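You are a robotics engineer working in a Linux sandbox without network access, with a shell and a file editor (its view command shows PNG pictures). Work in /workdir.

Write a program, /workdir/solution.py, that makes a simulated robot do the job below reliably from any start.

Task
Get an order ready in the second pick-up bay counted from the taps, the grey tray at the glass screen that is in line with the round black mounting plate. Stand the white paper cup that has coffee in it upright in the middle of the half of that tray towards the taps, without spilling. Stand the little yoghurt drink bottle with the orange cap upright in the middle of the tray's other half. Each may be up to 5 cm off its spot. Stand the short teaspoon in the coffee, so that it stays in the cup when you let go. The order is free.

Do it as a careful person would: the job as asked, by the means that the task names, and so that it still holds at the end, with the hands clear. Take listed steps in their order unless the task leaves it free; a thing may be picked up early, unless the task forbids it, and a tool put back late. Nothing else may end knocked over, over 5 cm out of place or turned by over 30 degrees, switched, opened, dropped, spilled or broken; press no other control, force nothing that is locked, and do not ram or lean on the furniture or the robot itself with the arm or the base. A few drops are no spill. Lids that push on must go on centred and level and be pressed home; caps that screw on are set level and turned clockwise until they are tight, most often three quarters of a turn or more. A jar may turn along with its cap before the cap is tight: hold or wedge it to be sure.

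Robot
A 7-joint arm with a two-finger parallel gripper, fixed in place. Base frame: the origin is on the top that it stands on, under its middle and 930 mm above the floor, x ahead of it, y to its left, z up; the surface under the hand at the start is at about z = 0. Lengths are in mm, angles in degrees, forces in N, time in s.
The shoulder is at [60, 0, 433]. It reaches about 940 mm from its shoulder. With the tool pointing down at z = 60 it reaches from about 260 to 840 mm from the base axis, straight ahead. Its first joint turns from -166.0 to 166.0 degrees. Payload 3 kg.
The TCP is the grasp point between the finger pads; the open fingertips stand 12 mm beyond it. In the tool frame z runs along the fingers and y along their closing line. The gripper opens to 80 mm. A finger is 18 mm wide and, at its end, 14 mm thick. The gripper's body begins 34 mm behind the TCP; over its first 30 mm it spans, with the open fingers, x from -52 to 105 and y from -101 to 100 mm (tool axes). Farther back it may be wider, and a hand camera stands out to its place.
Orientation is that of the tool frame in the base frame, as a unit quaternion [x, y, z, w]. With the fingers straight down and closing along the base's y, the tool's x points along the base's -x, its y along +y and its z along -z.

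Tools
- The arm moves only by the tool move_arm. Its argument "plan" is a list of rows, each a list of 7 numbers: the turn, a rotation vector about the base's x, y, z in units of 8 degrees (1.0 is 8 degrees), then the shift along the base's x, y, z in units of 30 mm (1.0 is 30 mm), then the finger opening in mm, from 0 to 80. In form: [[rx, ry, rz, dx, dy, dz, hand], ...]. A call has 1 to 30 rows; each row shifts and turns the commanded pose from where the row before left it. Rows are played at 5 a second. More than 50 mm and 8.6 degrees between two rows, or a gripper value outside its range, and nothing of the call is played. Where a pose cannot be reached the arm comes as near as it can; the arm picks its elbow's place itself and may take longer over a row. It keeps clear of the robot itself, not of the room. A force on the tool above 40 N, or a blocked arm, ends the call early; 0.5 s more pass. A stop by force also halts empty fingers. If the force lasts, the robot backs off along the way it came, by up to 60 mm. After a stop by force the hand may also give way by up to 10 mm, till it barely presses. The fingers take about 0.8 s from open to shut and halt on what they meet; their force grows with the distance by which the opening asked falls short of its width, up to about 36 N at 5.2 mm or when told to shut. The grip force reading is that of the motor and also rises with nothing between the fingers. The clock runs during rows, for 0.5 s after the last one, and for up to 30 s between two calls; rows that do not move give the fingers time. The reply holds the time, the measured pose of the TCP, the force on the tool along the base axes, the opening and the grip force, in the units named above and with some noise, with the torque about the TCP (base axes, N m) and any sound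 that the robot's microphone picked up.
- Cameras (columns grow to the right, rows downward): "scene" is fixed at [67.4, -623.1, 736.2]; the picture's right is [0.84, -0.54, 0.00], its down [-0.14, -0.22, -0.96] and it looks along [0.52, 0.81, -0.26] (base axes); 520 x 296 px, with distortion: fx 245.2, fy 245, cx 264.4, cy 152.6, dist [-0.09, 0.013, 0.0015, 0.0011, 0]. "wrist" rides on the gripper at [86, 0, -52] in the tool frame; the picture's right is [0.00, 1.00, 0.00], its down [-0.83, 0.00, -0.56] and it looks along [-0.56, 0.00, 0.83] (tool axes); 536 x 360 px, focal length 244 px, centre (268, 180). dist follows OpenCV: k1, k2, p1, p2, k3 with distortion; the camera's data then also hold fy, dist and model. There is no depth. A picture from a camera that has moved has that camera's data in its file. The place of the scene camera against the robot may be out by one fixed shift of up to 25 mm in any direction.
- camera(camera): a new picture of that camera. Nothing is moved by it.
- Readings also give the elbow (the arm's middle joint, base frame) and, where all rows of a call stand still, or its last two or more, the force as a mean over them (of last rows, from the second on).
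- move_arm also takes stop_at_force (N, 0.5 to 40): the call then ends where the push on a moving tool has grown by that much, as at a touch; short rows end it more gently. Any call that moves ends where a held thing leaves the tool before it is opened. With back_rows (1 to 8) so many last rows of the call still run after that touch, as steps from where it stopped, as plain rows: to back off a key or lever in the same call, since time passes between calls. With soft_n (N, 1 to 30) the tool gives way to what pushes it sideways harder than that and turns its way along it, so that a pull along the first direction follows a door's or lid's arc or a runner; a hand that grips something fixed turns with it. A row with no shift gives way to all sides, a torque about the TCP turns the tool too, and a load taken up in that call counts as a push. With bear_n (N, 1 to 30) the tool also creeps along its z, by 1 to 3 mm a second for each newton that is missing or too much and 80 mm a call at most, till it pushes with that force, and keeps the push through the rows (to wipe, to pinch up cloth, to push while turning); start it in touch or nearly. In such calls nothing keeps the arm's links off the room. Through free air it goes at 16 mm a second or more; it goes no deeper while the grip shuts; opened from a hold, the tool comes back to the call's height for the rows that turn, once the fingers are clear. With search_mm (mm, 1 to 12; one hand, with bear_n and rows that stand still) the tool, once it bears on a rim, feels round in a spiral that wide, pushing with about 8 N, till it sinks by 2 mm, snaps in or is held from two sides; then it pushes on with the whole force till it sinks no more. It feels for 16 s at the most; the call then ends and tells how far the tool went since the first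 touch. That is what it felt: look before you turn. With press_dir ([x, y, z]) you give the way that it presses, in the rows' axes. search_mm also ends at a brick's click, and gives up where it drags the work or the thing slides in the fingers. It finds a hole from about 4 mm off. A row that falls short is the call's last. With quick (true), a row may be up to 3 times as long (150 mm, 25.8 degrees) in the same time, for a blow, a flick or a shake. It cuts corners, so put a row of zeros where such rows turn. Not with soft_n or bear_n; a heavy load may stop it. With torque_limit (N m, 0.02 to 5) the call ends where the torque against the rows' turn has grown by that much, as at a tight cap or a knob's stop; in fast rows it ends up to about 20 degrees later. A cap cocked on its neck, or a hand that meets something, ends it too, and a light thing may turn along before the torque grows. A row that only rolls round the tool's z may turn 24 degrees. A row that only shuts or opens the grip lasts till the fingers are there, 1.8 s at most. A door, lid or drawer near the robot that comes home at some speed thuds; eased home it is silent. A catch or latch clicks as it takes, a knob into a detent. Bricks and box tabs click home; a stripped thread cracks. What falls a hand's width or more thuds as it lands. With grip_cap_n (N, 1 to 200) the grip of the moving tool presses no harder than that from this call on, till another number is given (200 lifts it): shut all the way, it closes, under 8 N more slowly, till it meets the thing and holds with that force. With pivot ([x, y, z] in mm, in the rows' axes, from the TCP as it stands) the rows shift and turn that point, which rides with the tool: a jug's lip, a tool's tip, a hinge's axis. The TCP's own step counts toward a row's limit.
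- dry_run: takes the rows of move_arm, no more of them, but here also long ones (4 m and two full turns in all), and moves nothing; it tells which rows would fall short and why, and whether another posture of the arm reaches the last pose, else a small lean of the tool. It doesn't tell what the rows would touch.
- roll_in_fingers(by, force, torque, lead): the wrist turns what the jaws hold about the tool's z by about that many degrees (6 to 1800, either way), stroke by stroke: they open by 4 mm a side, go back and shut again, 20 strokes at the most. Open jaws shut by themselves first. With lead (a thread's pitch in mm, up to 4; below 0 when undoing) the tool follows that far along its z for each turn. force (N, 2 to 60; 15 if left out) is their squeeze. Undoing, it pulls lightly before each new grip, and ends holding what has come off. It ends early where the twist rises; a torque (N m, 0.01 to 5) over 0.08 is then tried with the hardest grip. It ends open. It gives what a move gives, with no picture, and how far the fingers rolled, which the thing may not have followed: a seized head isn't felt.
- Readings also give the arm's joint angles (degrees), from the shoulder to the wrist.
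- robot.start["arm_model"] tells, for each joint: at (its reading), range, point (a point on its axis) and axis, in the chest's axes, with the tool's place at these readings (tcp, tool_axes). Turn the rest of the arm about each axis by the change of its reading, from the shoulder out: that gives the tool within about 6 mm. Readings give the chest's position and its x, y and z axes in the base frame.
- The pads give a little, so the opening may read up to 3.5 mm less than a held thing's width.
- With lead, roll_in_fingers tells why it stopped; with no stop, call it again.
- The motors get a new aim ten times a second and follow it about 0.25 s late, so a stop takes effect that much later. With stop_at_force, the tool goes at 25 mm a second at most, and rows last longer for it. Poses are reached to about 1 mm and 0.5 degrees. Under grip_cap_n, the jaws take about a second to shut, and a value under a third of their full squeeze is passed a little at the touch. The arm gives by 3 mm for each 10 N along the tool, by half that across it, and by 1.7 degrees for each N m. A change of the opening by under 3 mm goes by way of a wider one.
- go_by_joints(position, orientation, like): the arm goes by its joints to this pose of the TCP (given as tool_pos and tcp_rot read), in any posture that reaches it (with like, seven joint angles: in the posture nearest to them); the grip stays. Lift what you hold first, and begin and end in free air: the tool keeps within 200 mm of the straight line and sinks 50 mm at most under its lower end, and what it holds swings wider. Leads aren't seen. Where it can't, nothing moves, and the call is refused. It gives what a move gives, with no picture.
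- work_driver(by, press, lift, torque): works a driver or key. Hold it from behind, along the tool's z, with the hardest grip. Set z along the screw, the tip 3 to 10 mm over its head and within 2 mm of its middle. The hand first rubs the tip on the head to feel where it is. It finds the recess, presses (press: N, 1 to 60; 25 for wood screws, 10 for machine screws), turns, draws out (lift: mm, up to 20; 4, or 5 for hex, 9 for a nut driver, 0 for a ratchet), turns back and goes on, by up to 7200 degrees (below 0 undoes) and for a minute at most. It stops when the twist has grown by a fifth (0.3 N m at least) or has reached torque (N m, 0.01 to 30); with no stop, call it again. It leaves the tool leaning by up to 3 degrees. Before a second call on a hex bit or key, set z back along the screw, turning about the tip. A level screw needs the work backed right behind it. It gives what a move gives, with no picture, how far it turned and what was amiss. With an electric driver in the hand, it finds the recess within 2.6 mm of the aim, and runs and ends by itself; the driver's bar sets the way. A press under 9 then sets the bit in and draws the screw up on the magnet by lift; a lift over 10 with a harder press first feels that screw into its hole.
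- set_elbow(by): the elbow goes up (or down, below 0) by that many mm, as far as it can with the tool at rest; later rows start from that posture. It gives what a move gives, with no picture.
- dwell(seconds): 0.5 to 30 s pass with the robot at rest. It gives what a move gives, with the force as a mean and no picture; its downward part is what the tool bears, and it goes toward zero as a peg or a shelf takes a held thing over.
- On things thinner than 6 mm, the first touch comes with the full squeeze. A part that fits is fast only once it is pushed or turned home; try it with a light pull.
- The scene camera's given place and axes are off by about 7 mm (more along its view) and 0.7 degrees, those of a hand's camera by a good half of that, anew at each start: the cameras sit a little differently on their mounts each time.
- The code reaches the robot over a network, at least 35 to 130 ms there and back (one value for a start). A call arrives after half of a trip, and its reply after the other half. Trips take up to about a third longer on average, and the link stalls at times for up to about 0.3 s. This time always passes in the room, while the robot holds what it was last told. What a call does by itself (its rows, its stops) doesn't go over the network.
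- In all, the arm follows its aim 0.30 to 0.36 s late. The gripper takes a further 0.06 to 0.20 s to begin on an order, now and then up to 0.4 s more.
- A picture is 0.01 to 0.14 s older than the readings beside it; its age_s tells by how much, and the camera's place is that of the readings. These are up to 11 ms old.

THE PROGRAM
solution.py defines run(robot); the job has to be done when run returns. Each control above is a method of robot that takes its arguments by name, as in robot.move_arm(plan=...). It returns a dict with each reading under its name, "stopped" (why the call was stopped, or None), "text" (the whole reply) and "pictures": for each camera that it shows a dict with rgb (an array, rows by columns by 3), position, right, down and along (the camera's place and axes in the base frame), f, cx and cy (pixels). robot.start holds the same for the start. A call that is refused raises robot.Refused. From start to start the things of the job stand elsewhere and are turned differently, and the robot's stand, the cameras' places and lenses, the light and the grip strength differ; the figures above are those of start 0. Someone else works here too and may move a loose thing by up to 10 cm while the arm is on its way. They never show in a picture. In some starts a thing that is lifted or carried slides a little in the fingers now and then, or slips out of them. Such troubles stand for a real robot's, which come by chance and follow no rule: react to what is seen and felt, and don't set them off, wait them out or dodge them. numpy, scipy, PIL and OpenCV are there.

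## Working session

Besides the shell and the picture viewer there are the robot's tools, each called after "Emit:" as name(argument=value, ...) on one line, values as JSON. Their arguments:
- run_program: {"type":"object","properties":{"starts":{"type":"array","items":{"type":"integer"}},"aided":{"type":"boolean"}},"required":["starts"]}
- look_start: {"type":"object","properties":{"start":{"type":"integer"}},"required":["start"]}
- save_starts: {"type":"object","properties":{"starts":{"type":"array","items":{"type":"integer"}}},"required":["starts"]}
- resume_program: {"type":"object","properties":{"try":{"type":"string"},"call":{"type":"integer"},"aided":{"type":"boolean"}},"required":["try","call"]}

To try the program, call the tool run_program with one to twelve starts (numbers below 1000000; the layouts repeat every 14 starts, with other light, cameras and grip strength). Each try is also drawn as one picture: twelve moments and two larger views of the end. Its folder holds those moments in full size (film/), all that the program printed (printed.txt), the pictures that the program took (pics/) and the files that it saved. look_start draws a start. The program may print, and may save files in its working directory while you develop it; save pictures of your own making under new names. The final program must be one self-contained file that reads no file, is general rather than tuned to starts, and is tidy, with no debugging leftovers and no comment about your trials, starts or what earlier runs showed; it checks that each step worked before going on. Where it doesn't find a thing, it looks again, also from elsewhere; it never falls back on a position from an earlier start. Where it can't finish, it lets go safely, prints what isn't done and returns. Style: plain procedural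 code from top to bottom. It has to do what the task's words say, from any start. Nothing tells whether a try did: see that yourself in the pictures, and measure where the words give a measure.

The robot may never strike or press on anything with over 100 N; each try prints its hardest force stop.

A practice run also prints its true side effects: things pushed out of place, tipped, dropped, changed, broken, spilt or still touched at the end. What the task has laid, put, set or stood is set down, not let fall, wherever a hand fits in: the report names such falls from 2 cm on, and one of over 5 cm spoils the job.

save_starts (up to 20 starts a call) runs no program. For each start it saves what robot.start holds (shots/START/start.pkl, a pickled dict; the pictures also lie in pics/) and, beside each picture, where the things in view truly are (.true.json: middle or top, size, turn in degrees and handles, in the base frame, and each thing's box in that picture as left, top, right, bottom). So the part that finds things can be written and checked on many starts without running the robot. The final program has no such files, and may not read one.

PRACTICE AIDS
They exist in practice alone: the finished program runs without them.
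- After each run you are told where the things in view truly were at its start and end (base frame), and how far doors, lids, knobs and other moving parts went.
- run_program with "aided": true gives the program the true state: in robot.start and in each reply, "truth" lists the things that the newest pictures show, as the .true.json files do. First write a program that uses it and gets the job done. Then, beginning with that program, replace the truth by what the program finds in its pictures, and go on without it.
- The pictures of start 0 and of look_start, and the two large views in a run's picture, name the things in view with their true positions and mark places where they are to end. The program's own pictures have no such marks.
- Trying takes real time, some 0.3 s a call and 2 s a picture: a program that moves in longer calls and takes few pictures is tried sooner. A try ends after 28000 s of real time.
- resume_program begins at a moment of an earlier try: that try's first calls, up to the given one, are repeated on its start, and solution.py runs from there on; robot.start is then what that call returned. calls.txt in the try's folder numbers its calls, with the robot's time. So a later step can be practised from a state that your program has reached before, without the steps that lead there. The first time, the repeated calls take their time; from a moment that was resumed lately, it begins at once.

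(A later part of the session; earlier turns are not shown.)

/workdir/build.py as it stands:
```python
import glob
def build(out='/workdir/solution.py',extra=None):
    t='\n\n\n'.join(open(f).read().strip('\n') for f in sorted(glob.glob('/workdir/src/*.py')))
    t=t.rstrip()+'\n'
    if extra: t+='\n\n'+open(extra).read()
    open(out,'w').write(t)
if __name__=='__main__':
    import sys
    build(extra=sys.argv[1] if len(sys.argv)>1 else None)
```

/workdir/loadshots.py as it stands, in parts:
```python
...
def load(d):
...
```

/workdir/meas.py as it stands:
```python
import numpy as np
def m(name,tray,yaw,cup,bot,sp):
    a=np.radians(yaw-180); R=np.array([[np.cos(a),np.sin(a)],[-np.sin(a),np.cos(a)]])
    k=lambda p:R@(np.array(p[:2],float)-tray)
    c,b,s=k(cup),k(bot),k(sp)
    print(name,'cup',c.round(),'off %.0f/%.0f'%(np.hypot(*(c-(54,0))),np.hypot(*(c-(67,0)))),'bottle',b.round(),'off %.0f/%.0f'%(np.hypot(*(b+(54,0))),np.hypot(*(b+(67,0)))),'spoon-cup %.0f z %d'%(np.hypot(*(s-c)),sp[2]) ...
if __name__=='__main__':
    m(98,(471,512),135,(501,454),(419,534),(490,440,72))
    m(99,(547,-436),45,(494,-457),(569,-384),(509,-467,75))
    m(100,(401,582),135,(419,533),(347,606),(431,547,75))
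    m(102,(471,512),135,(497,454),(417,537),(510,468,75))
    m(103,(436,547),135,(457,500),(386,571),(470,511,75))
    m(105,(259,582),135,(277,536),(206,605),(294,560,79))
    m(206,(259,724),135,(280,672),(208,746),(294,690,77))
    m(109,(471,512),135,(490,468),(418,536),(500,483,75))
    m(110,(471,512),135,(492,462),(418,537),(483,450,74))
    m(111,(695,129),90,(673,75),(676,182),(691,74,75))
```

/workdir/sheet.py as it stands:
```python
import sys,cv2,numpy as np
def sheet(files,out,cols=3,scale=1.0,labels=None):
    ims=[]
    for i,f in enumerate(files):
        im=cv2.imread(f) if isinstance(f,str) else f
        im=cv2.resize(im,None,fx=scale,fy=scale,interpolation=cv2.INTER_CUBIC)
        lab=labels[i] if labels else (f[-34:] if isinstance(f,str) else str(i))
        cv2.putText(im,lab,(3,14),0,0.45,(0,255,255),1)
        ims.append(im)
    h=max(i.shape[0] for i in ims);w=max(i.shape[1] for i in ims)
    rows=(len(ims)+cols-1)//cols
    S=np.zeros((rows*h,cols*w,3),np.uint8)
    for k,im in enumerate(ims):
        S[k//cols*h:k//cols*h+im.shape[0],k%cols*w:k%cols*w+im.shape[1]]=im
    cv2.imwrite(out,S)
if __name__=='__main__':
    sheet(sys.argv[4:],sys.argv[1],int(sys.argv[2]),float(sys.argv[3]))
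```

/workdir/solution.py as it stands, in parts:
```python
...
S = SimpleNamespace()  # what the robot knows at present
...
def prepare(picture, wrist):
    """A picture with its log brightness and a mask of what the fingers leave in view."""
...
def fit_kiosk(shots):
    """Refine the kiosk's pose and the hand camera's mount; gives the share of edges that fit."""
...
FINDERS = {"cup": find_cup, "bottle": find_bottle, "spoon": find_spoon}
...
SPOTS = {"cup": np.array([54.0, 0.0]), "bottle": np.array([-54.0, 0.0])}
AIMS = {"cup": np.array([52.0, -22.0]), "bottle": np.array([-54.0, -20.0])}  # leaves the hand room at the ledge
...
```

View /workdir/tmp/ends.png

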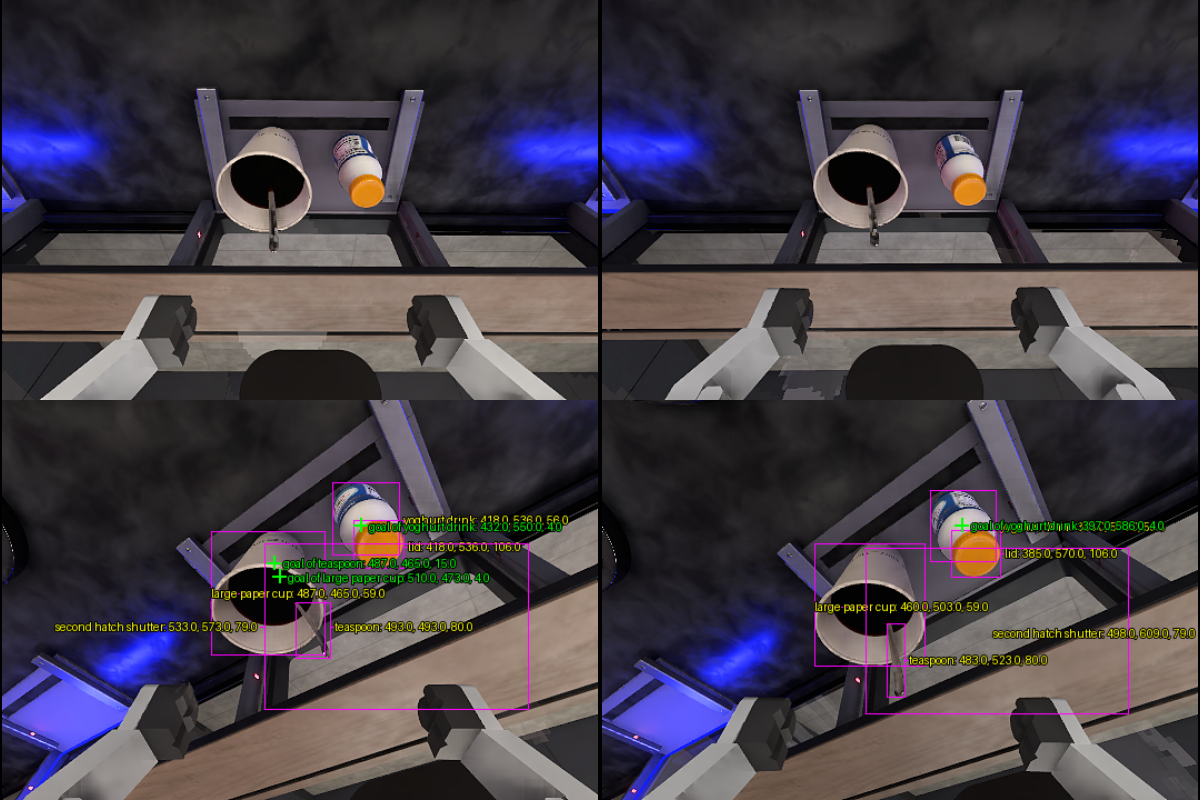

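```bash
cd /workdir; head -c 900 runs/039_start402/calls.txt; echo; ls runs/039_start401/pics | tail -4; cat runs/039_start401/pics/$(ls runs/039_start401/pics | grep json | tail -1) | head -c 700; echo; head -c 600 layouts.json; echo; grep -n "stopped" runs/039_start402/calls.txt | cut -c1-200 | head -20
```

```text
1 4.3 s go_by_joints
2 5.8 s go_by_joints
3 8.2 s go_by_joints
4 10.1 s move_arm
5 10.2 s camera
6 11.9 s go_by_joints
7 13.4 s go_by_joints
8 14.4 s move_arm
9 14.4 s camera
10 17.4 s go_by_joints
11 19.4 s move_arm
12 19.4 s camera
13 25.5 s go_by_joints
14 26.5 s move_arm
15 26.6 s camera
16 28.8 s move_arm
17 31.1 s move_arm
18 31.1 s camera
19 33.8 s move_arm
20 35.9 s move_arm
21 37.1 s move_arm
22 38.8 s move_arm
23 41.4 s move_arm
24 44.4 s move_arm
25 50.1 s move_arm
26 52.5 s move_arm
27 53.8 s go_by_joints
28 54.8 s move_arm
29 54.8 s camera
30 59.0 s go_by_joints
31 60.0 s move_arm
32 60.0 s camera
33 62.2 s move_arm
34 64.6 s move_arm
35 64.6 s camera
36 67.1 s move_arm
37 67.2 s camera
38 69.4 s move_arm
39 70.8 s go_by_joints
40 71.8 s move_arm
41 71.8 s camera
42 76.3 s go_by_joints
43 77.3 s move_arm
44 77.3 s camera
45 79.5 s move_arm
46 81.9 s move_arm
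47 81.9 s camera
201_wrist.json
201_wrist.png
212_wrist.json
212_wrist.png
{"position": [537.0, 68.0, 329.6], "right": [-0.0025, 1.0, -0.0038], "down": [0.8268, 0.0043, 0.5624], "along": [0.5624, -0.0018, -0.8268], "f": 244.4, "cx": 268.0, "cy": 180.0, "age_s": 0.016}
{"0": {"starts": [84, 70], "o": [471.0, 512.0], "yaw": -45.0, "base": [28.9913780286484, -695.0859659063763], "cup": [511.9453095790604, -8.485281374238602, 59.0], "bottle": [178.89801564019652, -132.2289680818844, 52.0], "spoon": [-96.16652224137049, -176.7766952966369, 7.0], "spoon_yaw": 21.0, "spoon_tilt": 0}, "1": {"starts": [15], "o": [547.0, -436.0], "yaw": -135.0, "base": [78.4888527117067, -695.0859659063763], "cup": [555.7859300126264, 7.0710678118654515, 59.0], "bottle": [446.18437892871145, -135.05739520663062, 52.0], "spoon": [-50.20458146424489, -142.12846301849603, 7.0], "spoon_y
```

```bash
cd /workdir; cat dev.py; cat view.py
```

```text
# ---- development only
import pickle as _pk, time as _tm, json as _js
np.set_printoptions(precision=0,suppress=True,linewidth=200)
_LOG=open('dev.txt','w'); _SHOTS=[]; _SF=open('shots.pkl','wb')
def _say(*a): print('%.0f'%S.reply['time_s'],*a,file=_LOG,flush=True)
def _wrap(name,before=None,after=None):
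    f=globals()[name]
    def g(*a,**k):
        if before: before(*a,**k)
        r=f(*a,**k)
        if after: after(r,*a,**k)
        return r
    globals()[name]=g
def _tr(t): 
    if t is None: return None
    p,A=t.poses[min(2,len(t.poses)-1)]
    return 'room %.0f merit %.0f p %s head %.0f tilt %.0f q %s'%(t.room,getattr(t,'merit',0),p,np.degrees(np.arctan2(-A[1,0],-A[0,0])),np.degrees(np.arccos(min(-A[2,2],1))),getattr(t,'joints',None))+(' lift %s goal %s'%(t.way.corners[0,2],t.goal) if hasattr(t,'way') else '')
def _snap(r,*a,**k):
    _SHOTS.append(dict(eye=r.eye,axes=r.axes,focal=r.focal,centre=r.centre,dist=r.dist,wrist=r.wrist,jpg=cv2.imencode('.jpg',r.rgb.astype(np.uint8)[:,:,::-1],[cv2.IMWRITE_JPEG_QUALITY,98,cv2.IMWRITE_JPEG_SAMPLING_FACTOR,cv2.IMWRITE_JPEG_SAMPLING_FACTOR_444])[1],truth=_T[0],reply={k:v for k,v in S.reply.items() if k not in('pictures','text','truth','arm_model')},kiosk=S.kiosk.copy(),mount=S.mount.copy(),things=dict(S.things),held=S.held))
    _pk.dump(_SHOTS[-1],_SF); _SF.flush(); _SHOTS[-1]=0; _say('snap',len(_SHOTS)-1)
_T=[None]
def snap(camera='wrist'):
    reply=S.robot.camera(camera=camera); _T[0]=reply.get('truth')
    return prepare(reply['pictures'][camera],camera=='wrist')
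_wrap('snap',after=_snap)
_wrap('find_kiosk',after=lambda r:_say('kiosk',np.round(S.kiosk,1).tolist(),np.round(S.mount,1).tolist(),S.things))
_wrap('fit_kiosk',after=lambda r,s:_say('fit %.2f'%r))
_wrap('match_kiosk',after=lambda r,s:_say('match',r))
_wrap('carry',before=lambda n,t:_say('CARRY',n,_tr(t)))
def _pred(t):
    q=t.joints[None]; out=[]
    for k in range(len(t.poses)):
        for p,a in zip(*leg_poses([t],k)): q,_=steer(q,p,a,3)
        out.append(q[0])
    return out
_wrap('stand_spoon',before=lambda t:_say('STEEP',_tr(t),t.swing,t.dip.heading,t.dip.pitch,'pred',*_pred(t)[3:8]))
_wrap('sight',after=lambda r,n,s:_say('sight',n,r,S.things.get(n)))
_wrap('fits_from_here',after=lambda r,*a:r or _say('does not fit from here'))
_wrap('feel_down',after=lambda r,*a:_say('feel',r,np.round(tool_pose()[0],1).tolist()))
_wrap('set_fingers',after=lambda r,g:g or _say('shut',S.reply['finger_gap'],S.reply['grasp_force'],tool_pose()[0]))
_wrap('carry_to',after=lambda r,*a,**k:_say('  at',tool_pose()[0],S.reply['finger_gap'],S.reply['ft_force'],joints_now()))
_wrap('travel',after=lambda r,g,*a:_say('travel dq',abs(joints_now()-g).max().round(),S.reply['finger_gap']))
_wrap('play',after=lambda r,*a,**k:r and _say('STOP',r[:62],tool_pose()[0],S.reply['text'][-150:].replace('\n',' ') if 'force' not in r else ''))
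_wrap('withdraw',before=lambda:_say('WITHDRAW',S.subject))
_wrap('rim_notch',after=lambda r,s:_say('notch %.2f'%r))
_wrap('coffee_streak',after=lambda r,s:_say('streak %.1f'%r))
_snap0=_snap
def _snap1(r,*a,**k):
    for t in _T[0] or []:
        if 'spoon' in t['name']: _say('   true spoon',to_kiosk(t['centre'],np.eye(3))[0],'yaw %.0f'%((t['yaw']-S.kiosk[2])%360),'tilt',t.get('tilt'),t.get('foot_top_z'))
_wrap('snap',after=_snap1)
import sys,pickle,numpy as np
from sheet import sheet
d=sys.argv[1]; X=__import__('loadshots').load(d)
idx=[int(a) for a in sys.argv[2:]] or range(len(X))
n=len(idx); cols=min(n,3 if n<=9 else 4); sheet([np.ascontiguousarray(X[i]['rgb'][:,:,::-1]) for i in idx],'tmp/a.png',cols,1.0 if n<=9 else .8,labels=[str(i) for i in idx])
```

```bash
cd /workdir; python3 - <<'E'
import json,glob,numpy as np
from PIL import Image
import solution as s
L=json.load(open('layouts.json'))
for st in (400,401,407):
    lay=L[str(st%14)]
    f=sorted(glob.glob(f'runs/039_start{st}/pics/*_wrist.json'))[-1]
    p=json.load(open(f)); p['rgb']=np.array(Image.open(f[:-4]+'png').convert('RGB'))
    s.S.kiosk=np.array([*lay['o'],lay['yaw']]); s.S.mount=np.zeros(6); s.S.things={}
    shot=s.prepare(p,False); shot.wrist=True
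    share=s.fit_kiosk([shot])
    out=[]
    for n in ('cup','bottle'):
        r=s.FINDERS[n](shot,np.append(s.AIMS[n],4),130)
        out.append((n,r[1][:2].round().tolist(),'off %.0f'%np.linalg.norm(r[1][:2]-s.SPOTS[n])))
    print(st,'fit %.2f'%share,out)
E
for r in 038_start312 038_start318; do grep -n -B4 -A6 "WITHDRAW cup" runs/$r/dev.txt | cut -c1-150 | grep -v snap; done
```

```text
400 fit 0.86 [('cup', [50.0, -22.0], 'off 22'), ('bottle', [-53.0, -21.0], 'off 21')]
401 fit 0.88 [('cup', [44.0, -20.0], 'off 22'), ('bottle', [-54.0, -21.0], 'off 21')]
407 fit 0.85 [('cup', [50.0, -23.0], 'off 23'), ('bottle', [-56.0, -21.0], 'off 21')]
76-213   at [261. -55. 106.] 2.7 [0.2, 0.4, -2.6] [ 50.  47. -16. 109.  91.   7. -94.]
77-220   at [ 134. -135.  105.] 2.7 [-0.2, -0.1, -3.0] [  73.   41.  -24.  122.  133.    6. -121.]
78-223   at [  97. -147.  107.] 2.7 [-1.1, 0.6, -4.1] [  75.   37.  -24.  127.  126.   14. -132.]
79-225 STOP stopped in row 6: the force on the tool changed by as much as  [  65. -149.  106.] 
80:225 WITHDRAW cup
81-228 STOP stopped in row 9: the force on the tool changed by as much as  [  66. -148.   98.] 
82-228 feel True [66.1, -148.2, 98.0]
83-244 travel dq 4.0 79.7
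85-244 sight cup True [  99. -132.    0.    0.]
86-244 CARRY cup room 18 merit 44 p [ 140. -140.   97.] head 77 tilt 26 q [ 95.  10. -49. 147.  88.   8. -71.] lift 9.0 goal [ 52. -22.   4.   0.]
--
97-277   at [ 124. -141.  107.] 2.6 [-0.3, 0.9, -2.7] [ 85.  42. -37. 129. 121.  23. -92.]
98-279   at [ 109. -139.  106.] 2.6 [-0.1, 0.3, -2.2] [ 86.  42. -36. 128. 122.  21. -90.]
99-281   at [  91. -139.  113.] 2.6 [-0.3, -0.1, -3.1] [ 88.  41. -35. 128. 122.  18. -88.]
100-284 STOP stopped in row 5: the force on the tool changed by as much as  [ 92. -91. 113.] 
101:284 WITHDRAW cup
102-299 travel dq 3.0 80.2
104-300 sight cup True [ 59. -92.   0.   0.]
105-300 CARRY cup room 18 merit 45 p [100. -99.  97.] head 77 tilt 26 q [111.  23. -61. 141.  89.  17. -62.] lift 13.0 goal [ 52. -22.   4.   0.]
106-306 travel dq 4.0 80.2
97-272 sight cup True [802. -79.   0.   0.]
98-276 shut 1.5 37.6 [766. -57.  97.]
99-278   at [766. -58. 105.] 1.5 [0.1, -0.5, -3.0] [ 36.  57. -24.  94.  35.  21. -24.]
100-282 STOP stopped in row 7: the force on the tool changed by as much as  [ 705. -103.  108.] 
101:282 WITHDRAW cup
102-305 travel dq 0.0 79.9
104-306 sight cup False [ 740. -124.    0.    0.]
105-312 travel dq 3.0 79.9
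107-313 sight cup True [ 733. -116.    0.    0.]
--
115-330   at [704. -86. 105.] 3.1 [0.5, -0.7, 0.0] [ 49.  54. -32. 106.  34.  20.   3.]
116-334   at [ 638. -103.  106.] 3.1 [0.1, 0.5, 0.8] [ 57.  49. -32. 116.  35.  15.   6.]
117-340   at [ 538. -103.  106.] 3.1 [-0.1, 0.1, 0.7] [ 71.  47. -35. 122.  37.  15.  15.]
118-342 STOP stopped in row 4: the force on the tool changed by as much as  [ 515. -101.  106.] 
119:342 WITHDRAW cup
120-343 STOP stopped in row 4: the force on the tool changed by as much as  [ 514. -100.  105.] 
121-343 feel True [514.5, -100.4, 105.3]
122-355 travel dq 2.0 79.9
124-356 sight cup True [ 535. -128.    0.    0.]
125-356 CARRY cup room 18 merit 38 p [509. -96.  97.] head 43 tilt 26 q [ 82.  19. -45. 136. -29.  19.  70.] lift 9.0 goal [ 52. -22.   4.  70.]
```

View /workdir/runs/039_start402/film.png

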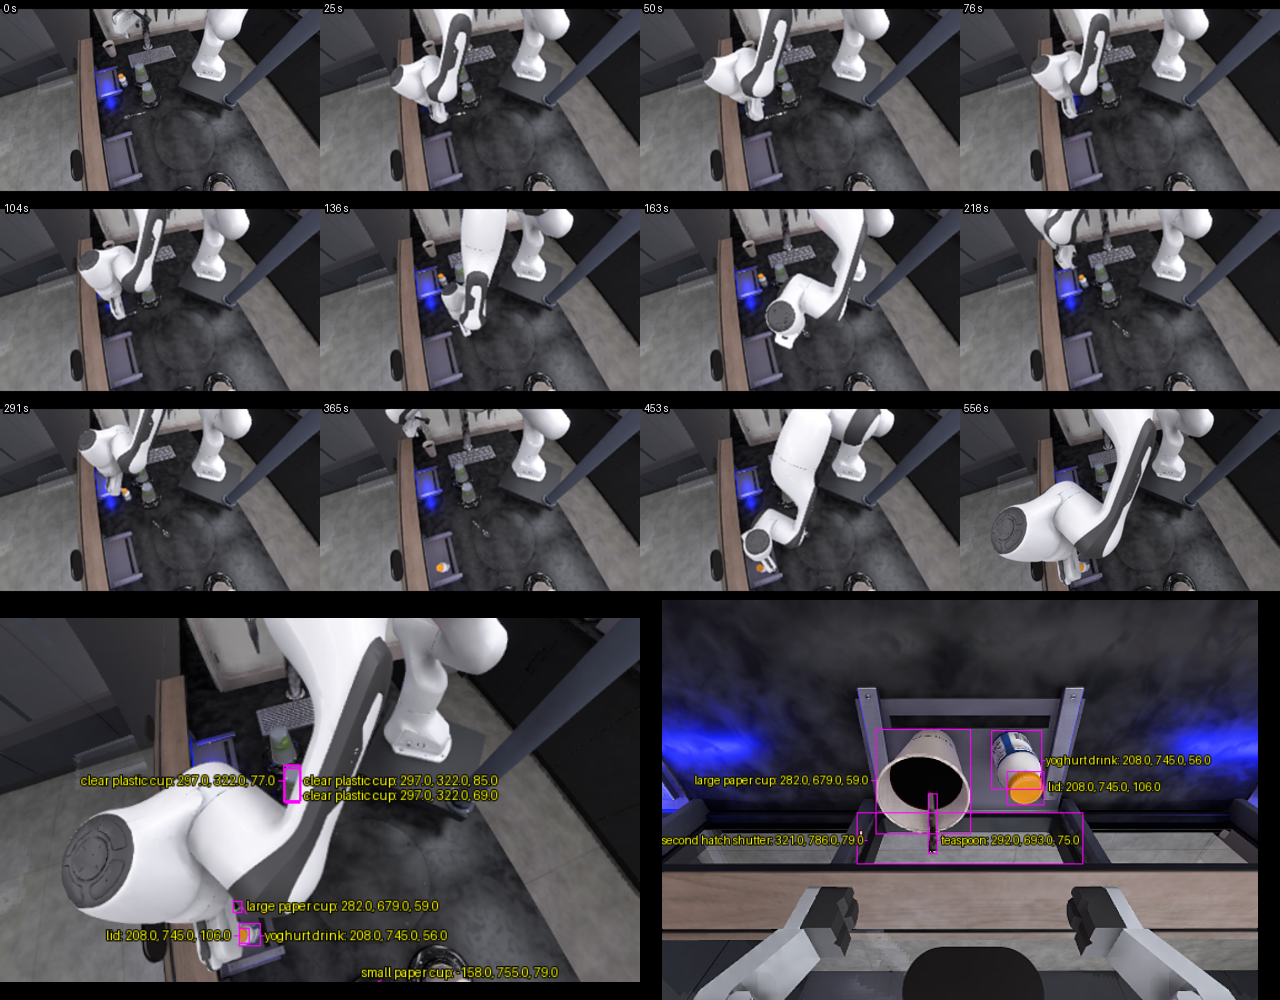

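Emit:
run_program(starts=[5012,5013,5014,5015,5016,5017,5018,5019,5020,5021,5022,5023])

```text
start 5012: the program ran to its end; ended at 602 s after 299 calls; force stops 0; side effects: none; picture: runs/040_start5012/film.png
truly, at the start (base frame, mm): large paper cup middle [827.0, 144.0, 59.0], turned 38.0 degrees; second pick-up bay top [471.0, 512.0, 4.0], turned 135.0 degrees; yoghurt drink middle [504.0, 292.0, 52.0], turned -124.0 degrees; teaspoon middle [278.0, 455.0, 7.0], turned -24.0 degrees; small paper cup middle [54.0, 543.0, 79.0], turned 135.0 degrees
truly, at the end (base frame, mm): large paper cup middle [493.0, 462.0, 59.0], turned 66.0 degrees; second pick-up bay top [471.0, 512.0, 4.0], turned 135.0 degrees; yoghurt drink middle [418.0, 536.0, 56.0], turned -122.0 degrees; teaspoon middle [485.0, 444.0, 76.0], turned 69.0 degrees; lid middle [418.0, 536.0, 106.0], turned -122.0 degrees; second hatch shutter middle [533.0, 573.0, 79.0], slid to 0.0 (shut 0.0, open 158.0); clear plastic cup middle [509.0, 110.0, 85.0], turned -135.0 degrees; clear plastic cup middle [509.0, 110.0, 77.0], turned -68.0 degrees; clear plastic cup middle [509.0, 110.0, 69.0], turned 0.0 degrees; clear plastic cup middle [509.0, 110.0, 61.0], turned 67.0 degrees; small paper cup middle [54.0, 543.0, 79.0], turned 135.0 degrees
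truly, parts that move: second hatch shutter slides from 0 (shut) to 158 (open) mm: 0 at the start, 0 to 0 on the way, 0 at the end
Trouble: the bottle could not be carried on (stopped in row 6: the force on the tool changed by as much as was asked; the commanded pose now lies on the row's line, as far along as the tool got).
Trouble: the bottle could not be carried on (stopped in row 7: the force on the tool changed by as much as was asked; the commanded pose now lies on the row's line, as far along as the tool got).
Trouble: the spoon slipped out of the fingers.
Trouble: the spoon slipped out of the fingers.
The order is ready.

start 5013: the program ran to its end; ended at 365 s after 177 calls; force stops 0; side effects: none; picture: runs/040_start5013/film.png
truly, at the start (base frame, mm): large paper cup middle [159.0, -834.0, 59.0], turned -145.0 degrees; second pick-up bay top [547.0, -436.0, 4.0], turned 45.0 degrees; yoghurt drink middle [136.0, -655.0, 52.0], turned -38.0 degrees; teaspoon middle [482.0, -300.0, 7.0], turned -174.0 degrees; clear plastic cup middle [146.0, -474.0, 85.0], turned 135.0 degrees; clear plastic cup middle [146.0, -474.0, 77.0], turned -157.0 degrees; clear plastic cup middle [146.0, -474.0, 69.0], turned -90.0 degrees; clear plastic cup middle [146.0, -474.0, 61.0], turned -22.0 degrees; second hatch shutter middle [609.0, -498.0, 79.0], slid to 0.0 (shut 0.0, open 158.0)
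truly, at the end (base frame, mm): large paper cup middle [495.0, -456.0, 59.0], turned -117.0 degrees; second pick-up bay top [547.0, -436.0, 4.0], turned 45.0 degrees; yoghurt drink middle [570.0, -385.0, 56.0], turned 72.0 degrees; teaspoon middle [509.0, -469.0, 75.0], turned 133.0 degrees; lid middle [570.0, -385.0, 106.0], turned 72.0 degrees; second hatch shutter middle [609.0, -498.0, 79.0], slid to 0.0 (shut 0.0, open 158.0); clear plastic cup middle [146.0, -474.0, 85.0], turned 135.0 degrees; clear plastic cup middle [146.0, -474.0, 77.0], turned -157.0 degrees; clear plastic cup middle [146.0, -474.0, 69.0], turned -90.0 degrees; clear plastic cup middle [146.0, -474.0, 61.0], turned -22.0 degrees; small paper cup middle [578.0, -18.0, 79.0], turned 45.0 degrees
truly, parts that move: second hatch shutter slides from 0 (shut) to 158 (open) mm: 0 at the start, 0 to 0 on the way, 0 at the end; third hatch shutter slides from 0 (shut) to 158 (open) mm: 0 at the start, 0 to 0 on the way, 0 at the end
The order is ready.

start 5014: the program ran to its end; ended at 294 s after 113 calls; force stops 0; side effects: none; picture: runs/040_start5014/film.png
truly, at the start (base frame, mm): 
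truly, at the end (base frame, mm): large paper cup middle [419.0, 535.0, 59.0], turned 41.0 degrees; second pick-up bay top [401.0, 582.0, 4.0], turned 135.0 degrees; yoghurt drink middle [351.0, 608.0, 56.0], turned 10.0 degrees; teaspoon middle [434.0, 554.0, 77.0], turned -129.0 degrees; lid middle [351.0, 608.0, 106.0], turned 10.0 degrees; second hatch shutter middle [462.0, 644.0, 79.0], slid to 0.0 (shut 0.0, open 158.0); clear plastic cup middle [438.0, 181.0, 85.0], turned -135.0 degrees; clear plastic cup middle [438.0, 181.0, 77.0], turned -68.0 degrees; clear plastic cup middle [438.0, 181.0, 69.0], turned 0.0 degrees; clear plastic cup middle [438.0, 181.0, 61.0], turned 67.0 degrees; small paper cup middle [-17.0, 614.0, 79.0], turned 135.0 degrees
truly, parts that move: second hatch shutter slides from 0 (shut) to 158 (open) mm: 0 at the start, 0 to 0 on the way, 0 at the end
The order is ready.

start 5015: the program ran to its end; ended at 255 s after 107 calls; force stops 0; side effects: none; picture: runs/040_start5015/film.png
truly, at the start (base frame, mm): 
truly, at the end (base frame, mm): large paper cup middle [498.0, 459.0, 59.0], turned 170.0 degrees; second pick-up bay top [471.0, 512.0, 4.0], turned 135.0 degrees; yoghurt drink middle [419.0, 537.0, 56.0], turned -68.0 degrees; teaspoon middle [512.0, 476.0, 77.0], turned -138.0 degrees; lid middle [419.0, 537.0, 106.0], turned -68.0 degrees; second hatch shutter middle [533.0, 573.0, 79.0], slid to 0.0 (shut 0.0, open 158.0); clear plastic cup middle [509.0, 110.0, 85.0], turned -135.0 degrees; clear plastic cup middle [509.0, 110.0, 77.0], turned -68.0 degrees; clear plastic cup middle [509.0, 110.0, 69.0], turned 0.0 degrees; clear plastic cup middle [509.0, 110.0, 61.0], turned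 67.0 degrees; small paper cup middle [54.0, 543.0, 79.0], turned 135.0 degrees
truly, parts that move: second hatch shutter slides from 0 (shut) to 158 (open) mm: 0 at the start, 0 to 0 on the way, 0 at the end; third hatch shutter slides from 0 (shut) to 158 (open) mm: 0 at the start, 0 to 0 on the way, 0 at the end
The order is ready.

start 5016: the program ran to its end; ended at 326 s after 151 calls; force stops 0; side effects: none; picture: runs/040_start5016/film.png
truly, at the start (base frame, mm): 
truly, at the end (base frame, mm): large paper cup middle [488.0, 465.0, 59.0], turned -39.0 degrees; second pick-up bay top [471.0, 512.0, 4.0], turned 135.0 degrees; yoghurt drink middle [420.0, 536.0, 56.0], turned -116.0 degrees; teaspoon middle [497.0, 479.0, 74.0], turned -124.0 degrees; lid middle [420.0, 536.0, 106.0], turned -116.0 degrees; second hatch shutter middle [533.0, 573.0, 79.0], slid to 0.0 (shut 0.0, open 158.0); clear plastic cup middle [509.0, 110.0, 85.0], turned -135.0 degrees; clear plastic cup middle [509.0, 110.0, 77.0], turned -68.0 degrees; clear plastic cup middle [509.0, 110.0, 69.0], turned 0.0 degrees; clear plastic cup middle [509.0, 110.0, 61.0], turned 67.0 degrees; small paper cup middle [54.0, 543.0, 79.0], turned 135.0 degrees
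truly, parts that move: second hatch shutter slides from 0 (shut) to 158 (open) mm: 0 at the start, 0 to 0 on the way, 0 at the end; cup drawer slides from 0 (shut) to 360 (open) mm: 0 at the start, 0 to 0 on the way, 0 at the end; third hatch shutter slides from 0 (shut) to 158 (open) mm: 0 at the start, 0 to 0 on the way, 0 at the end
The order is ready.

start 5017: the program ran to its end; ended at 329 s after 130 calls; force stops 0; side effects: none; picture: runs/040_start5017/film.png
truly, at the start (base frame, mm): 
truly, at the end (base frame, mm): large paper cup middle [454.0, 499.0, 59.0], turned -67.0 degrees; second pick-up bay top [436.0, 547.0, 4.0], turned 135.0 degrees; yoghurt drink middle [385.0, 573.0, 56.0], turned 169.0 degrees; teaspoon middle [466.0, 511.0, 74.0], turned -134.0 degrees; lid middle [385.0, 573.0, 106.0], turned 169.0 degrees; second hatch shutter middle [498.0, 609.0, 79.0], slid to 0.0 (shut 0.0, open 158.0); clear plastic cup middle [474.0, 146.0, 85.0], turned -135.0 degrees; clear plastic cup middle [474.0, 146.0, 77.0], turned -68.0 degrees; clear plastic cup middle [474.0, 146.0, 69.0], turned 0.0 degrees; clear plastic cup middle [474.0, 146.0, 61.0], turned 67.0 degrees
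truly, parts that move: second hatch shutter slides from 0 (shut) to 158 (open) mm: 0 at the start, 0 to 0 on the way, 0 at the end; third hatch shutter slides from 0 (shut) to 158 (open) mm: 0 at the start, 0 to 0 on the way, 0 at the end
The order is ready.

start 5018: the program ran to its end; ended at 242 s after 110 calls; force stops 0; side effects: none; picture: runs/040_start5018/film.png
truly, at the start (base frame, mm): 
truly, at the end (base frame, mm): large paper cup middle [490.0, 463.0, 59.0], turned -170.0 degrees; second pick-up bay top [471.0, 512.0, 4.0], turned 135.0 degrees; yoghurt drink middle [421.0, 534.0, 56.0], turned -46.0 degrees; teaspoon middle [501.0, 477.0, 75.0], turned -126.0 degrees; lid middle [421.0, 534.0, 106.0], turned -46.0 degrees; second hatch shutter middle [533.0, 573.0, 79.0], slid to 0.0 (shut 0.0, open 158.0); clear plastic cup middle [509.0, 110.0, 85.0], turned -135.0 degrees; clear plastic cup middle [509.0, 110.0, 77.0], turned -68.0 degrees; clear plastic cup middle [509.0, 110.0, 69.0], turned 0.0 degrees; clear plastic cup middle [509.0, 110.0, 61.0], turned 67.0 degrees
truly, parts that move: second hatch shutter slides from 0 (shut) to 158 (open) mm: 0 at the start, 0 to 0 on the way, 0 at the end; third hatch shutter slides from 0 (shut) to 158 (open) mm: 0 at the start, 0 to 0 on the way, 0 at the end
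The order is ready.

start 5019: the program ran to its end; ended at 353 s after 151 calls; force stops 0; side effects: none; picture: runs/040_start5019/film.png
truly, at the start (base frame, mm): 
truly, at the end (base frame, mm): large paper cup middle [283.0, 546.0, 59.0], turned -120.0 degrees; second pick-up bay top [259.0, 582.0, 4.0], turned 135.0 degrees; yoghurt drink middle [207.0, 608.0, 56.0], turned 56.0 degrees; teaspoon middle [301.0, 555.0, 77.0], turned -149.0 degrees; lid middle [207.0, 608.0, 106.0], turned 56.0 degrees; second hatch shutter middle [321.0, 644.0, 79.0], slid to 0.0 (shut 0.0, open 158.0); clear plastic cup middle [297.0, 181.0, 85.0], turned -135.0 degrees; clear plastic cup middle [297.0, 181.0, 77.0], turned -68.0 degrees; clear plastic cup middle [297.0, 181.0, 69.0], turned 0.0 degrees; clear plastic cup middle [297.0, 181.0, 61.0], turned 67.0 degrees
truly, parts that move: second hatch shutter slides from 0 (shut) to 158 (open) mm: 0 at the start, 0 to 0 on the way, 0 at the end; first hatch shutter slides from 0 (shut) to 158 (open) mm: 0 at the start, 0 to 0 on the way, 0 at the end
Trouble: the spoon slipped out of the fingers.
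The order is ready.

start 5020: the program ran to its end; ended at 254 s after 110 calls; force stops 0; side effects: none; picture: runs/040_start5020/film.png
truly, at the start (base frame, mm): 
truly, at the end (base frame, mm): large paper cup middle [489.0, 463.0, 59.0], turned 40.0 degrees; second pick-up bay top [471.0, 512.0, 4.0], turned 135.0 degrees; yoghurt drink middle [418.0, 537.0, 56.0], turned -26.0 degrees; teaspoon middle [498.0, 480.0, 75.0], turned -123.0 degrees; lid middle [418.0, 537.0, 106.0], turned -26.0 degrees; second hatch shutter middle [533.0, 573.0, 79.0], slid to 0.0 (shut 0.0, open 158.0); clear plastic cup middle [509.0, 110.0, 85.0], turned -135.0 degrees; clear plastic cup middle [509.0, 110.0, 77.0], turned -68.0 degrees; clear plastic cup middle [509.0, 110.0, 69.0], turned 0.0 degrees; clear plastic cup middle [509.0, 110.0, 61.0], turned 67.0 degrees; small paper cup middle [54.0, 543.0, 79.0], turned 135.0 degrees
truly, parts that move: second hatch shutter slides from 0 (shut) to 158 (open) mm: 0 at the start, 0 to 0 on the way, 0 at the end; third hatch shutter slides from 0 (shut) to 158 (open) mm: 0 at the start, 0 to 0 on the way, 0 at the end
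The order is ready.

start 5021: the program ran to its end; ended at 368 s after 172 calls; force stops 1, the hardest at 40 N; side effects: none; picture: runs/040_start5021/film.png
truly, at the start (base frame, mm): 
truly, at the end (base frame, mm): large paper cup middle [673.0, 21.0, 59.0], turned 124.0 degrees; second pick-up bay top [695.0, 79.0, 4.0], turned 90.0 degrees; yoghurt drink middle [674.0, 133.0, 56.0], turned 64.0 degrees; teaspoon middle [692.0, 21.0, 75.0], turned -177.0 degrees; lid middle [674.0, 133.0, 106.0], turned 64.0 degrees; second hatch shutter middle [783.0, 79.0, 79.0], slid to 0.0 (shut 0.0, open 158.0); clear plastic cup middle [438.0, -232.0, 85.0], turned 180.0 degrees; clear plastic cup middle [438.0, -232.0, 77.0], turned -112.0 degrees; clear plastic cup middle [438.0, -232.0, 69.0], turned -45.0 degrees; clear plastic cup middle [438.0, -232.0, 61.0], turned 23.0 degrees; small paper cup middle [422.0, 396.0, 79.0], turned 90.0 degrees
truly, parts that move: second hatch shutter slides from 0 (shut) to 158 (open) mm: 0 at the start, 0 to 0 on the way, 0 at the end; first hatch shutter slides from 0 (shut) to 158 (open) mm: 0 at the start, 0 to 0 on the way, 0 at the end; iced tea tap turns from 0 (shut) to 48 (open) degrees: 0 at the start, 0 to 0 on the way, 0 at the end; berry soda tap turns from 0 (shut) to 48 (open) degrees: -0 at the start, -0 to -0 on the way, -0 at the end
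Trouble: the fingers missed the spoon.
Trouble: the cup could not be carried on (stopped in row 4: the force on the tool changed by as much as was asked; the commanded pose now lies on the row's line, as far along as the tool got).
The order is ready.

start 5022: the program ran to its end; ended at 285 s after 111 calls; force stops 0; side effects: none; picture: runs/040_start5022/film.png
truly, at the start (base frame, mm): 
truly, at the end (base frame, mm): large paper cup middle [279.0, 675.0, 59.0], turned 9.0 degrees; second pick-up bay top [259.0, 724.0, 4.0], turned 135.0 degrees; yoghurt drink middle [205.0, 748.0, 56.0], turned -139.0 degrees; teaspoon middle [293.0, 686.0, 75.0], turned -134.0 degrees; lid middle [205.0, 748.0, 106.0], turned -139.0 degrees; second hatch shutter middle [321.0, 786.0, 79.0], slid to 0.0 (shut 0.0, open 158.0); clear plastic cup middle [297.0, 322.0, 85.0], turned -135.0 degrees; clear plastic cup middle [297.0, 322.0, 77.0], turned -68.0 degrees; clear plastic cup middle [297.0, 322.0, 69.0], turned 0.0 degrees; clear plastic cup middle [297.0, 322.0, 61.0], turned 67.0 degrees; small paper cup middle [-158.0, 755.0, 79.0], turned 135.0 degrees
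truly, parts that move: second hatch shutter slides from 0 (shut) to 158 (open) mm: 0 at the start, 0 to 0 on the way, 0 at the end
The order is ready.

start 5023: the program ran to its end; ended at 274 s after 108 calls; force stops 0; side effects: none; picture: runs/040_start5023/film.png
truly, at the start (base frame, mm): 
truly, at the end (base frame, mm): large paper cup middle [491.0, 462.0, 59.0], turned 24.0 degrees; second pick-up bay top [471.0, 512.0, 4.0], turned 135.0 degrees; yoghurt drink middle [419.0, 536.0, 56.0], turned -17.0 degrees; teaspoon middle [504.0, 475.0, 75.0], turned -135.0 degrees; lid middle [419.0, 536.0, 106.0], turned -17.0 degrees; second hatch shutter middle [533.0, 573.0, 79.0], slid to 0.0 (shut 0.0, open 158.0); clear plastic cup middle [509.0, 110.0, 85.0], turned -135.0 degrees; clear plastic cup middle [509.0, 110.0, 77.0], turned -68.0 degrees; clear plastic cup middle [509.0, 110.0, 69.0], turned 0.0 degrees; clear plastic cup middle [509.0, 110.0, 61.0], turned 67.0 degrees
truly, parts that move: second hatch shutter slides from 0 (shut) to 158 (open) mm: 0 at the start, 0 to 0 on the way, 0 at the end
The order is ready.
```

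```bash
cd /workdir; python3 - <<'E'
from meas import m
m(5012,(471,512),135,(493,462),(418,536),(485,444,76))
m(5013,(547,-436),45,(495,-456),(570,-385),(509,-469,75))
m(5014,(401,582),135,(419,535),(351,608),(434,554,77))
m(5015,(471,512),135,(498,459),(419,537),(512,476,77))
m(5016,(471,512),135,(488,465),(420,536),(497,479,74))
m(5017,(436,547),135,(454,499),(385,573),(466,511,74))
m(5018,(471,512),135,(490,463),(421,534),(501,477,75))
m(5019,(259,582),135,(283,546),(207,608),(301,555,77))
m(5020,(471,512),135,(489,463),(418,537),(498,480,75))
m(5021,(695,79),90,(673,21),(674,133),(692,21,75))
m(5022,(259,724),135,(279,675),(205,748),(293,686,75))
m(5023,(471,512),135,(491,462),(419,536),(504,475,75))
E
sed -n 10,45p runs/040_start5021/calls.txt | tr '\n' ';'; python3 build.py dev.py
```

```text
5012 cup [ 51. -20.] off 20/26 bottle [-54. -21.] off 21/24 spoon-cup 20 z 76
5013 cup [ 51. -23.] off 23/28 bottle [-52. -20.] off 20/25 spoon-cup 19 z 75
5014 cup [ 46. -21.] off 22/29 bottle [-54. -17.] off 17/22 spoon-cup 24 z 77
5015 cup [ 57. -18.] off 19/21 bottle [-54. -19.] off 19/23 spoon-cup 22 z 77
5016 cup [ 45. -21.] off 23/30 bottle [-53. -19.] off 19/24 spoon-cup 17 z 74
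5017 cup [ 47. -21.] off 22/29 bottle [-54. -18.] off 18/22 spoon-cup 17 z 74
5018 cup [ 48. -21.] off 22/28 bottle [-51. -20.] off 20/26 spoon-cup 18 z 75
5019 cup [42. -8.] off 14/26 bottle [-55. -18.] off 18/22 spoon-cup 20 z 77
5020 cup [ 47. -22.] off 23/29 bottle [-55. -20.] off 20/23 spoon-cup 19 z 75
5021 cup [ 58. -22.] off 22/24 bottle [-54. -21.] off 21/25 spoon-cup 19 z 75
5022 cup [ 49. -21.] off 21/27 bottle [-55. -21.] off 21/24 spoon-cup 18 z 75
5023 cup [ 49. -21.] off 22/28 bottle [-54. -20.] off 20/24 spoon-cup 18 z 75
10 17.7 s move_arm;11 17.9 s camera;12 23.8 s go_by_joints;13 25.6 s go_by_joints;14 27.0 s go_by_joints;15 28.5 s go_by_joints;16 29.5 s move_arm;17 29.6 s camera;18 31.9 s move_arm;19 34.3 s move_arm;20 36.1 s move_arm;21 37.9 s move_arm;22 38.0 s camera;23 40.8 s move_arm;24 43.0 s move_arm;25 44.6 s move_arm;26 45.5 s move_arm;27 47.0 s move_arm;28 50.0 s move_arm;29 55.9 s move_arm;30 57.8 s move_arm;31 59.5 s go_by_joints;32 60.6 s move_arm;33 60.7 s camera;34 64.3 s go_by_joints;35 65.4 s move_arm;36 65.6 s camera;37 67.6 s move_arm;38 70.0 s move_arm;39 70.1 s camera;40 72.9 s move_arm;41 75.2 s move_arm;42 76.4 s move_arm;43 78.2 s move_arm;44 80.4 s move_arm;45 86.3 s move_arm;
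```

Emit:
run_program(starts=[5021,5012])

```text
start 5021: the program ran to its end; ended at 267 s after 120 calls; force stops 0; side effects: none; picture: runs/041_start5021/film.png
truly, at the start (base frame, mm): 
truly, at the end (base frame, mm): large paper cup middle [676.0, 34.0, 59.0], turned -104.0 degrees; second pick-up bay top [695.0, 79.0, 4.0], turned 90.0 degrees; yoghurt drink middle [674.0, 132.0, 56.0], turned 63.0 degrees; teaspoon middle [692.0, 34.0, 74.0], turned -177.0 degrees; lid middle [674.0, 132.0, 106.0], turned 63.0 degrees; second hatch shutter middle [783.0, 79.0, 79.0], slid to 0.0 (shut 0.0, open 158.0); clear plastic cup middle [438.0, -232.0, 85.0], turned 180.0 degrees; clear plastic cup middle [438.0, -232.0, 77.0], turned -112.0 degrees; clear plastic cup middle [438.0, -232.0, 69.0], turned -45.0 degrees; clear plastic cup middle [438.0, -232.0, 61.0], turned 23.0 degrees; small paper cup middle [422.0, 396.0, 79.0], turned 90.0 degrees
truly, parts that move: second hatch shutter slides from 0 (shut) to 158 (open) mm: 0 at the start, 0 to 0 on the way, 0 at the end; first hatch shutter slides from 0 (shut) to 158 (open) mm: 0 at the start, 0 to 0 on the way, 0 at the end; iced tea tap turns from 0 (shut) to 48 (open) degrees: 0 at the start, 0 to 0 on the way, 0 at the end; berry soda tap turns from 0 (shut) to 48 (open) degrees: -0 at the start, -0 to -0 on the way, -0 at the end
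The order is ready.

start 5012: the program ran to its end; ended at 441 s after 224 calls; force stops 0; side effects: none; picture: runs/041_start5012/film.png
truly, at the start (base frame, mm): large paper cup middle [827.0, 144.0, 59.0], turned 38.0 degrees; second pick-up bay top [471.0, 512.0, 4.0], turned 135.0 degrees; yoghurt drink middle [504.0, 292.0, 52.0], turned -124.0 degrees; teaspoon middle [278.0, 455.0, 7.0], turned -24.0 degrees; small paper cup middle [54.0, 543.0, 79.0], turned 135.0 degrees
truly, at the end (base frame, mm): large paper cup middle [827.0, 144.0, 59.0], turned 38.0 degrees; second pick-up bay top [471.0, 512.0, 4.0], turned 135.0 degrees; yoghurt drink middle [504.0, 292.0, 52.0], turned -124.0 degrees; teaspoon middle [251.0, 434.0, 7.0], turned -20.0 degrees; small paper cup middle [54.0, 543.0, 79.0], turned 135.0 degrees; lid middle [504.0, 292.0, 102.0], turned -124.0 degrees; second hatch shutter middle [533.0, 573.0, 79.0], slid to 0.0 (shut 0.0, open 158.0); small paper cup middle [-68.0, 419.0, 79.0], turned -158.0 degrees; clear plastic cup middle [509.0, 110.0, 85.0], turned -135.0 degrees; clear plastic cup middle [509.0, 110.0, 77.0], turned -68.0 degrees; clear plastic cup middle [509.0, 110.0, 69.0], turned 0.0 degrees; clear plastic cup middle [509.0, 110.0, 61.0], turned 67.0 degrees
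truly, parts that move: second hatch shutter slides from 0 (shut) to 158 (open) mm: 0 at the start, 0 to 0 on the way, 0 at the end
Trouble: the spoon slipped out of the fingers.
Trouble: the fingers did not get down beside the spoon.
Trouble: a move was stopped (stopped in row 6: the force on the tool changed by as much as was asked; the commanded pose now lies on the row's line, as far along as the tool got).
Trouble: the fingers did not get down beside the spoon.
Trouble: the fingers did not get down beside the spoon.
Trouble: the fingers did not get down beside the spoon.
Trouble: a move was stopped (stopped in row 6: the force on the tool changed by as much as was asked; the commanded pose now lies on the row's line, as far along as the tool got).
Trouble: the fingers did not get down beside the spoon.
Trouble: the fingers did not get down beside the spoon.
Trouble: the fingers did not get down beside the spoon.
Trouble: a move was stopped (stopped in row 5: the force on the tool changed by as much as was asked; the commanded pose now lies on the row's line, as far along as the tool got).
Trouble: the fingers did not get down beside the spoon.
Trouble: the fingers did not get down beside the spoon.
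Not done: bottle, cup, spoon
```

```bash
cd /workdir; grep -v "snap\|travel" runs/041_start5012/dev.txt | cut -c1-170 | head -75
```

```text
0 match (array([473., 512., -45.]), np.float64(89.67767333984375), np.float64(50.430030822753906))
8 fit 0.97
12 fit 0.95
17 fit 0.88
17 fit 0.85
17 kiosk [470.7, 511.2, -44.9] [-0.1, -0.4, -0.8, -0.0, 0.1, 0.0] {'cup': array([511.,  -9.,   4.,   0.]), 'bottle': array([ 178., -131.,    0.,    0.]), 'spoon': array([
17 CARRY spoon room 18 merit 39 p [-102. -179.   12.] head -158 tilt 0 q [ 38.  23.  24. 135. -22.  25. -76.] lift 31.0 goal [ -84. -249.   16.  301.]
27 sight spoon True [ -96. -177.    0.   22.]
32 sight spoon True [ -96. -177.    0.   21.]
36 STOP stopped in row 8: the force on the tool changed by as much as  [-101. -179.   12.] 
36 feel True [-101.1, -179.1, 12.4]
39 shut 5.5 29.5 [-101. -178.   13.]
41   at [-101. -178.   43.] 5.5 [-0.2, 0.5, 0.7] [ 48.  43.  11. 127. -36.  14. -65.]
44 STOP stopped in row 5: the held thing left the tool; the commanded  [ -98. -226.   43.] t axes: [[1.0, 0.0, 0.0], [0.0, 1.0, 0.0], [0.0, 0.0, 1.0]] stopped in row 5: t
44 WITHDRAW spoon
60 sight spoon True [-103. -211.    0.   24.]
60 CARRY spoon room 18 merit 25 p [-107. -213.   19.] head -152 tilt 20 q [ 42.  28.  32. 125. -38.  52. -59.] lift 31.0 goal [ -84. -249.   16.  301.]
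66 sight spoon True [-102. -210.    0.   23.]
70 sight spoon True [-101. -211.    0.   24.]
74 STOP stopped in row 2: the force on the tool changed by as much as  [-106. -212.   27.] 
74 feel True [-106.3, -211.8, 26.6]
74 WITHDRAW spoon
89 sight spoon True [-102. -210.    0.   25.]
89 CARRY spoon room 18 merit 17 p [-107. -213.   19.] head -152 tilt 20 q [ 42.  29.  32. 125. -38.  52. -59.] lift 31.0 goal [ -84. -249.   16.  301.]
95 sight spoon True [-102. -210.    0.   23.]
99 sight spoon True [-101. -211.    0.   24.]
102 STOP stopped in row 6: the force on the tool changed by as much as  [-106. -212.   27.] 
102 WITHDRAW spoon
117 sight spoon True [-102. -211.    0.   25.]
117 CARRY spoon room 18 merit 16 p [-107. -213.   19.] head 21 tilt 20 q [108.  36. -48. 123.  47.  59.  49.] lift 31.0 goal [ -84. -249.   16.  301.]
126 sight spoon True [-102. -209.    0.   24.]
130 sight spoon True [-100. -208.    0.   25.]
134 STOP stopped in row 2: the force on the tool changed by as much as  [-106. -211.   27.] 
134 feel True [-105.5, -211.3, 26.6]
134 WITHDRAW spoon
149 sight spoon True [-102. -211.    0.   24.]
149 CARRY spoon room 18 merit 9 p [-107. -213.   19.] head 21 tilt 20 q [106.  35. -46. 123.  46.  58.  50.] lift 31.0 goal [ -84. -249.   16.  301.]
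155 sight spoon True [-103. -210.    0.   24.]
163 sight spoon True [-102. -208.    0.   25.]
167 STOP stopped in row 2: the force on the tool changed by as much as  [-108. -211.   26.] 
167 feel True [-108.2, -211.0, 26.4]
167 WITHDRAW spoon
182 sight spoon True [-102. -211.    0.   25.]
182 CARRY spoon room 18 merit 9 p [-107. -213.   19.] head -152 tilt 20 q [ 91.  25. -17. 127. -10.  43. -79.] lift 31.0 goal [ -84. -249.   16.  301.]
191 sight spoon True [-102. -210.    0.   24.]
195 sight spoon True [-101. -211.    0.   24.]
199 STOP stopped in row 3: the force on the tool changed by as much as  [-106. -213.   27.] 
199 feel True [-106.2, -212.9, 26.9]
199 WITHDRAW spoon
216 sight spoon True [-102. -211.    0.   25.]
216 CARRY spoon room 18 merit 1 p [-106. -213.   19.] head 21 tilt 20 q [107.  36. -47. 123.  47.  59.  49.] lift 31.0 goal [ -84. -249.   16.  301.]
222 sight spoon True [-102. -209.    0.   24.]
228 sight spoon True [-101. -208.    0.   25.]
231 STOP stopped in row 6: the force on the tool changed by as much as  [-107. -209.   26.] 
231 WITHDRAW spoon
246 sight spoon True [-102. -211.    0.   25.]
246 CARRY spoon room 18 merit 1 p [-107. -213.   19.] head -152 tilt 20 q [ 99.  26. -25. 127.  -4.  43. -83.] lift 31.0 goal [ -84. -249.   16.  301.]
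254 sight spoon True [-102. -210.    0.   24.]
260 sight spoon True [-101. -211.    0.   24.]
264 STOP stopped in row 3: the force on the tool changed by as much as  [-107. -212.   27.] 
264 feel True [-107.4, -212.2, 26.7]
264 WITHDRAW spoon
280 sight spoon True [-102. -210.    0.   24.]
280 CARRY spoon room 18 merit -7 p [-106. -212.   19.] head 21 tilt 20 q [107.  36. -48. 123.  48.  59.  49.] lift 31.0 goal [ -84. -249.   16.  301.]
287 sight spoon True [-102. -210.    0.   24.]
293 sight spoon True [-101. -208.    0.   25.]
298 STOP stopped in row 3: the force on the tool changed by as much as  [-106. -211.   27.] 
298 feel True [-106.4, -210.9, 26.6]
298 WITHDRAW spoon
313 sight spoon True [-102. -211.    0.   25.]
313 CARRY spoon room 18 merit -7 p [-106. -213.   19.] head -152 tilt 20 q [ 96.  26. -21. 127.  -7.  43. -81.] lift 31.0 goal [ -84. -249.   16.  301.]
322 sight spoon True [-102. -210.    0.   24.]
326 sight spoon True [-101. -211.    0.   24.]
332 STOP stopped in row 2: the force on the tool changed by as much as  [-105. -212.   27.] 
332 feel True [-105.3, -211.8, 26.7]
```

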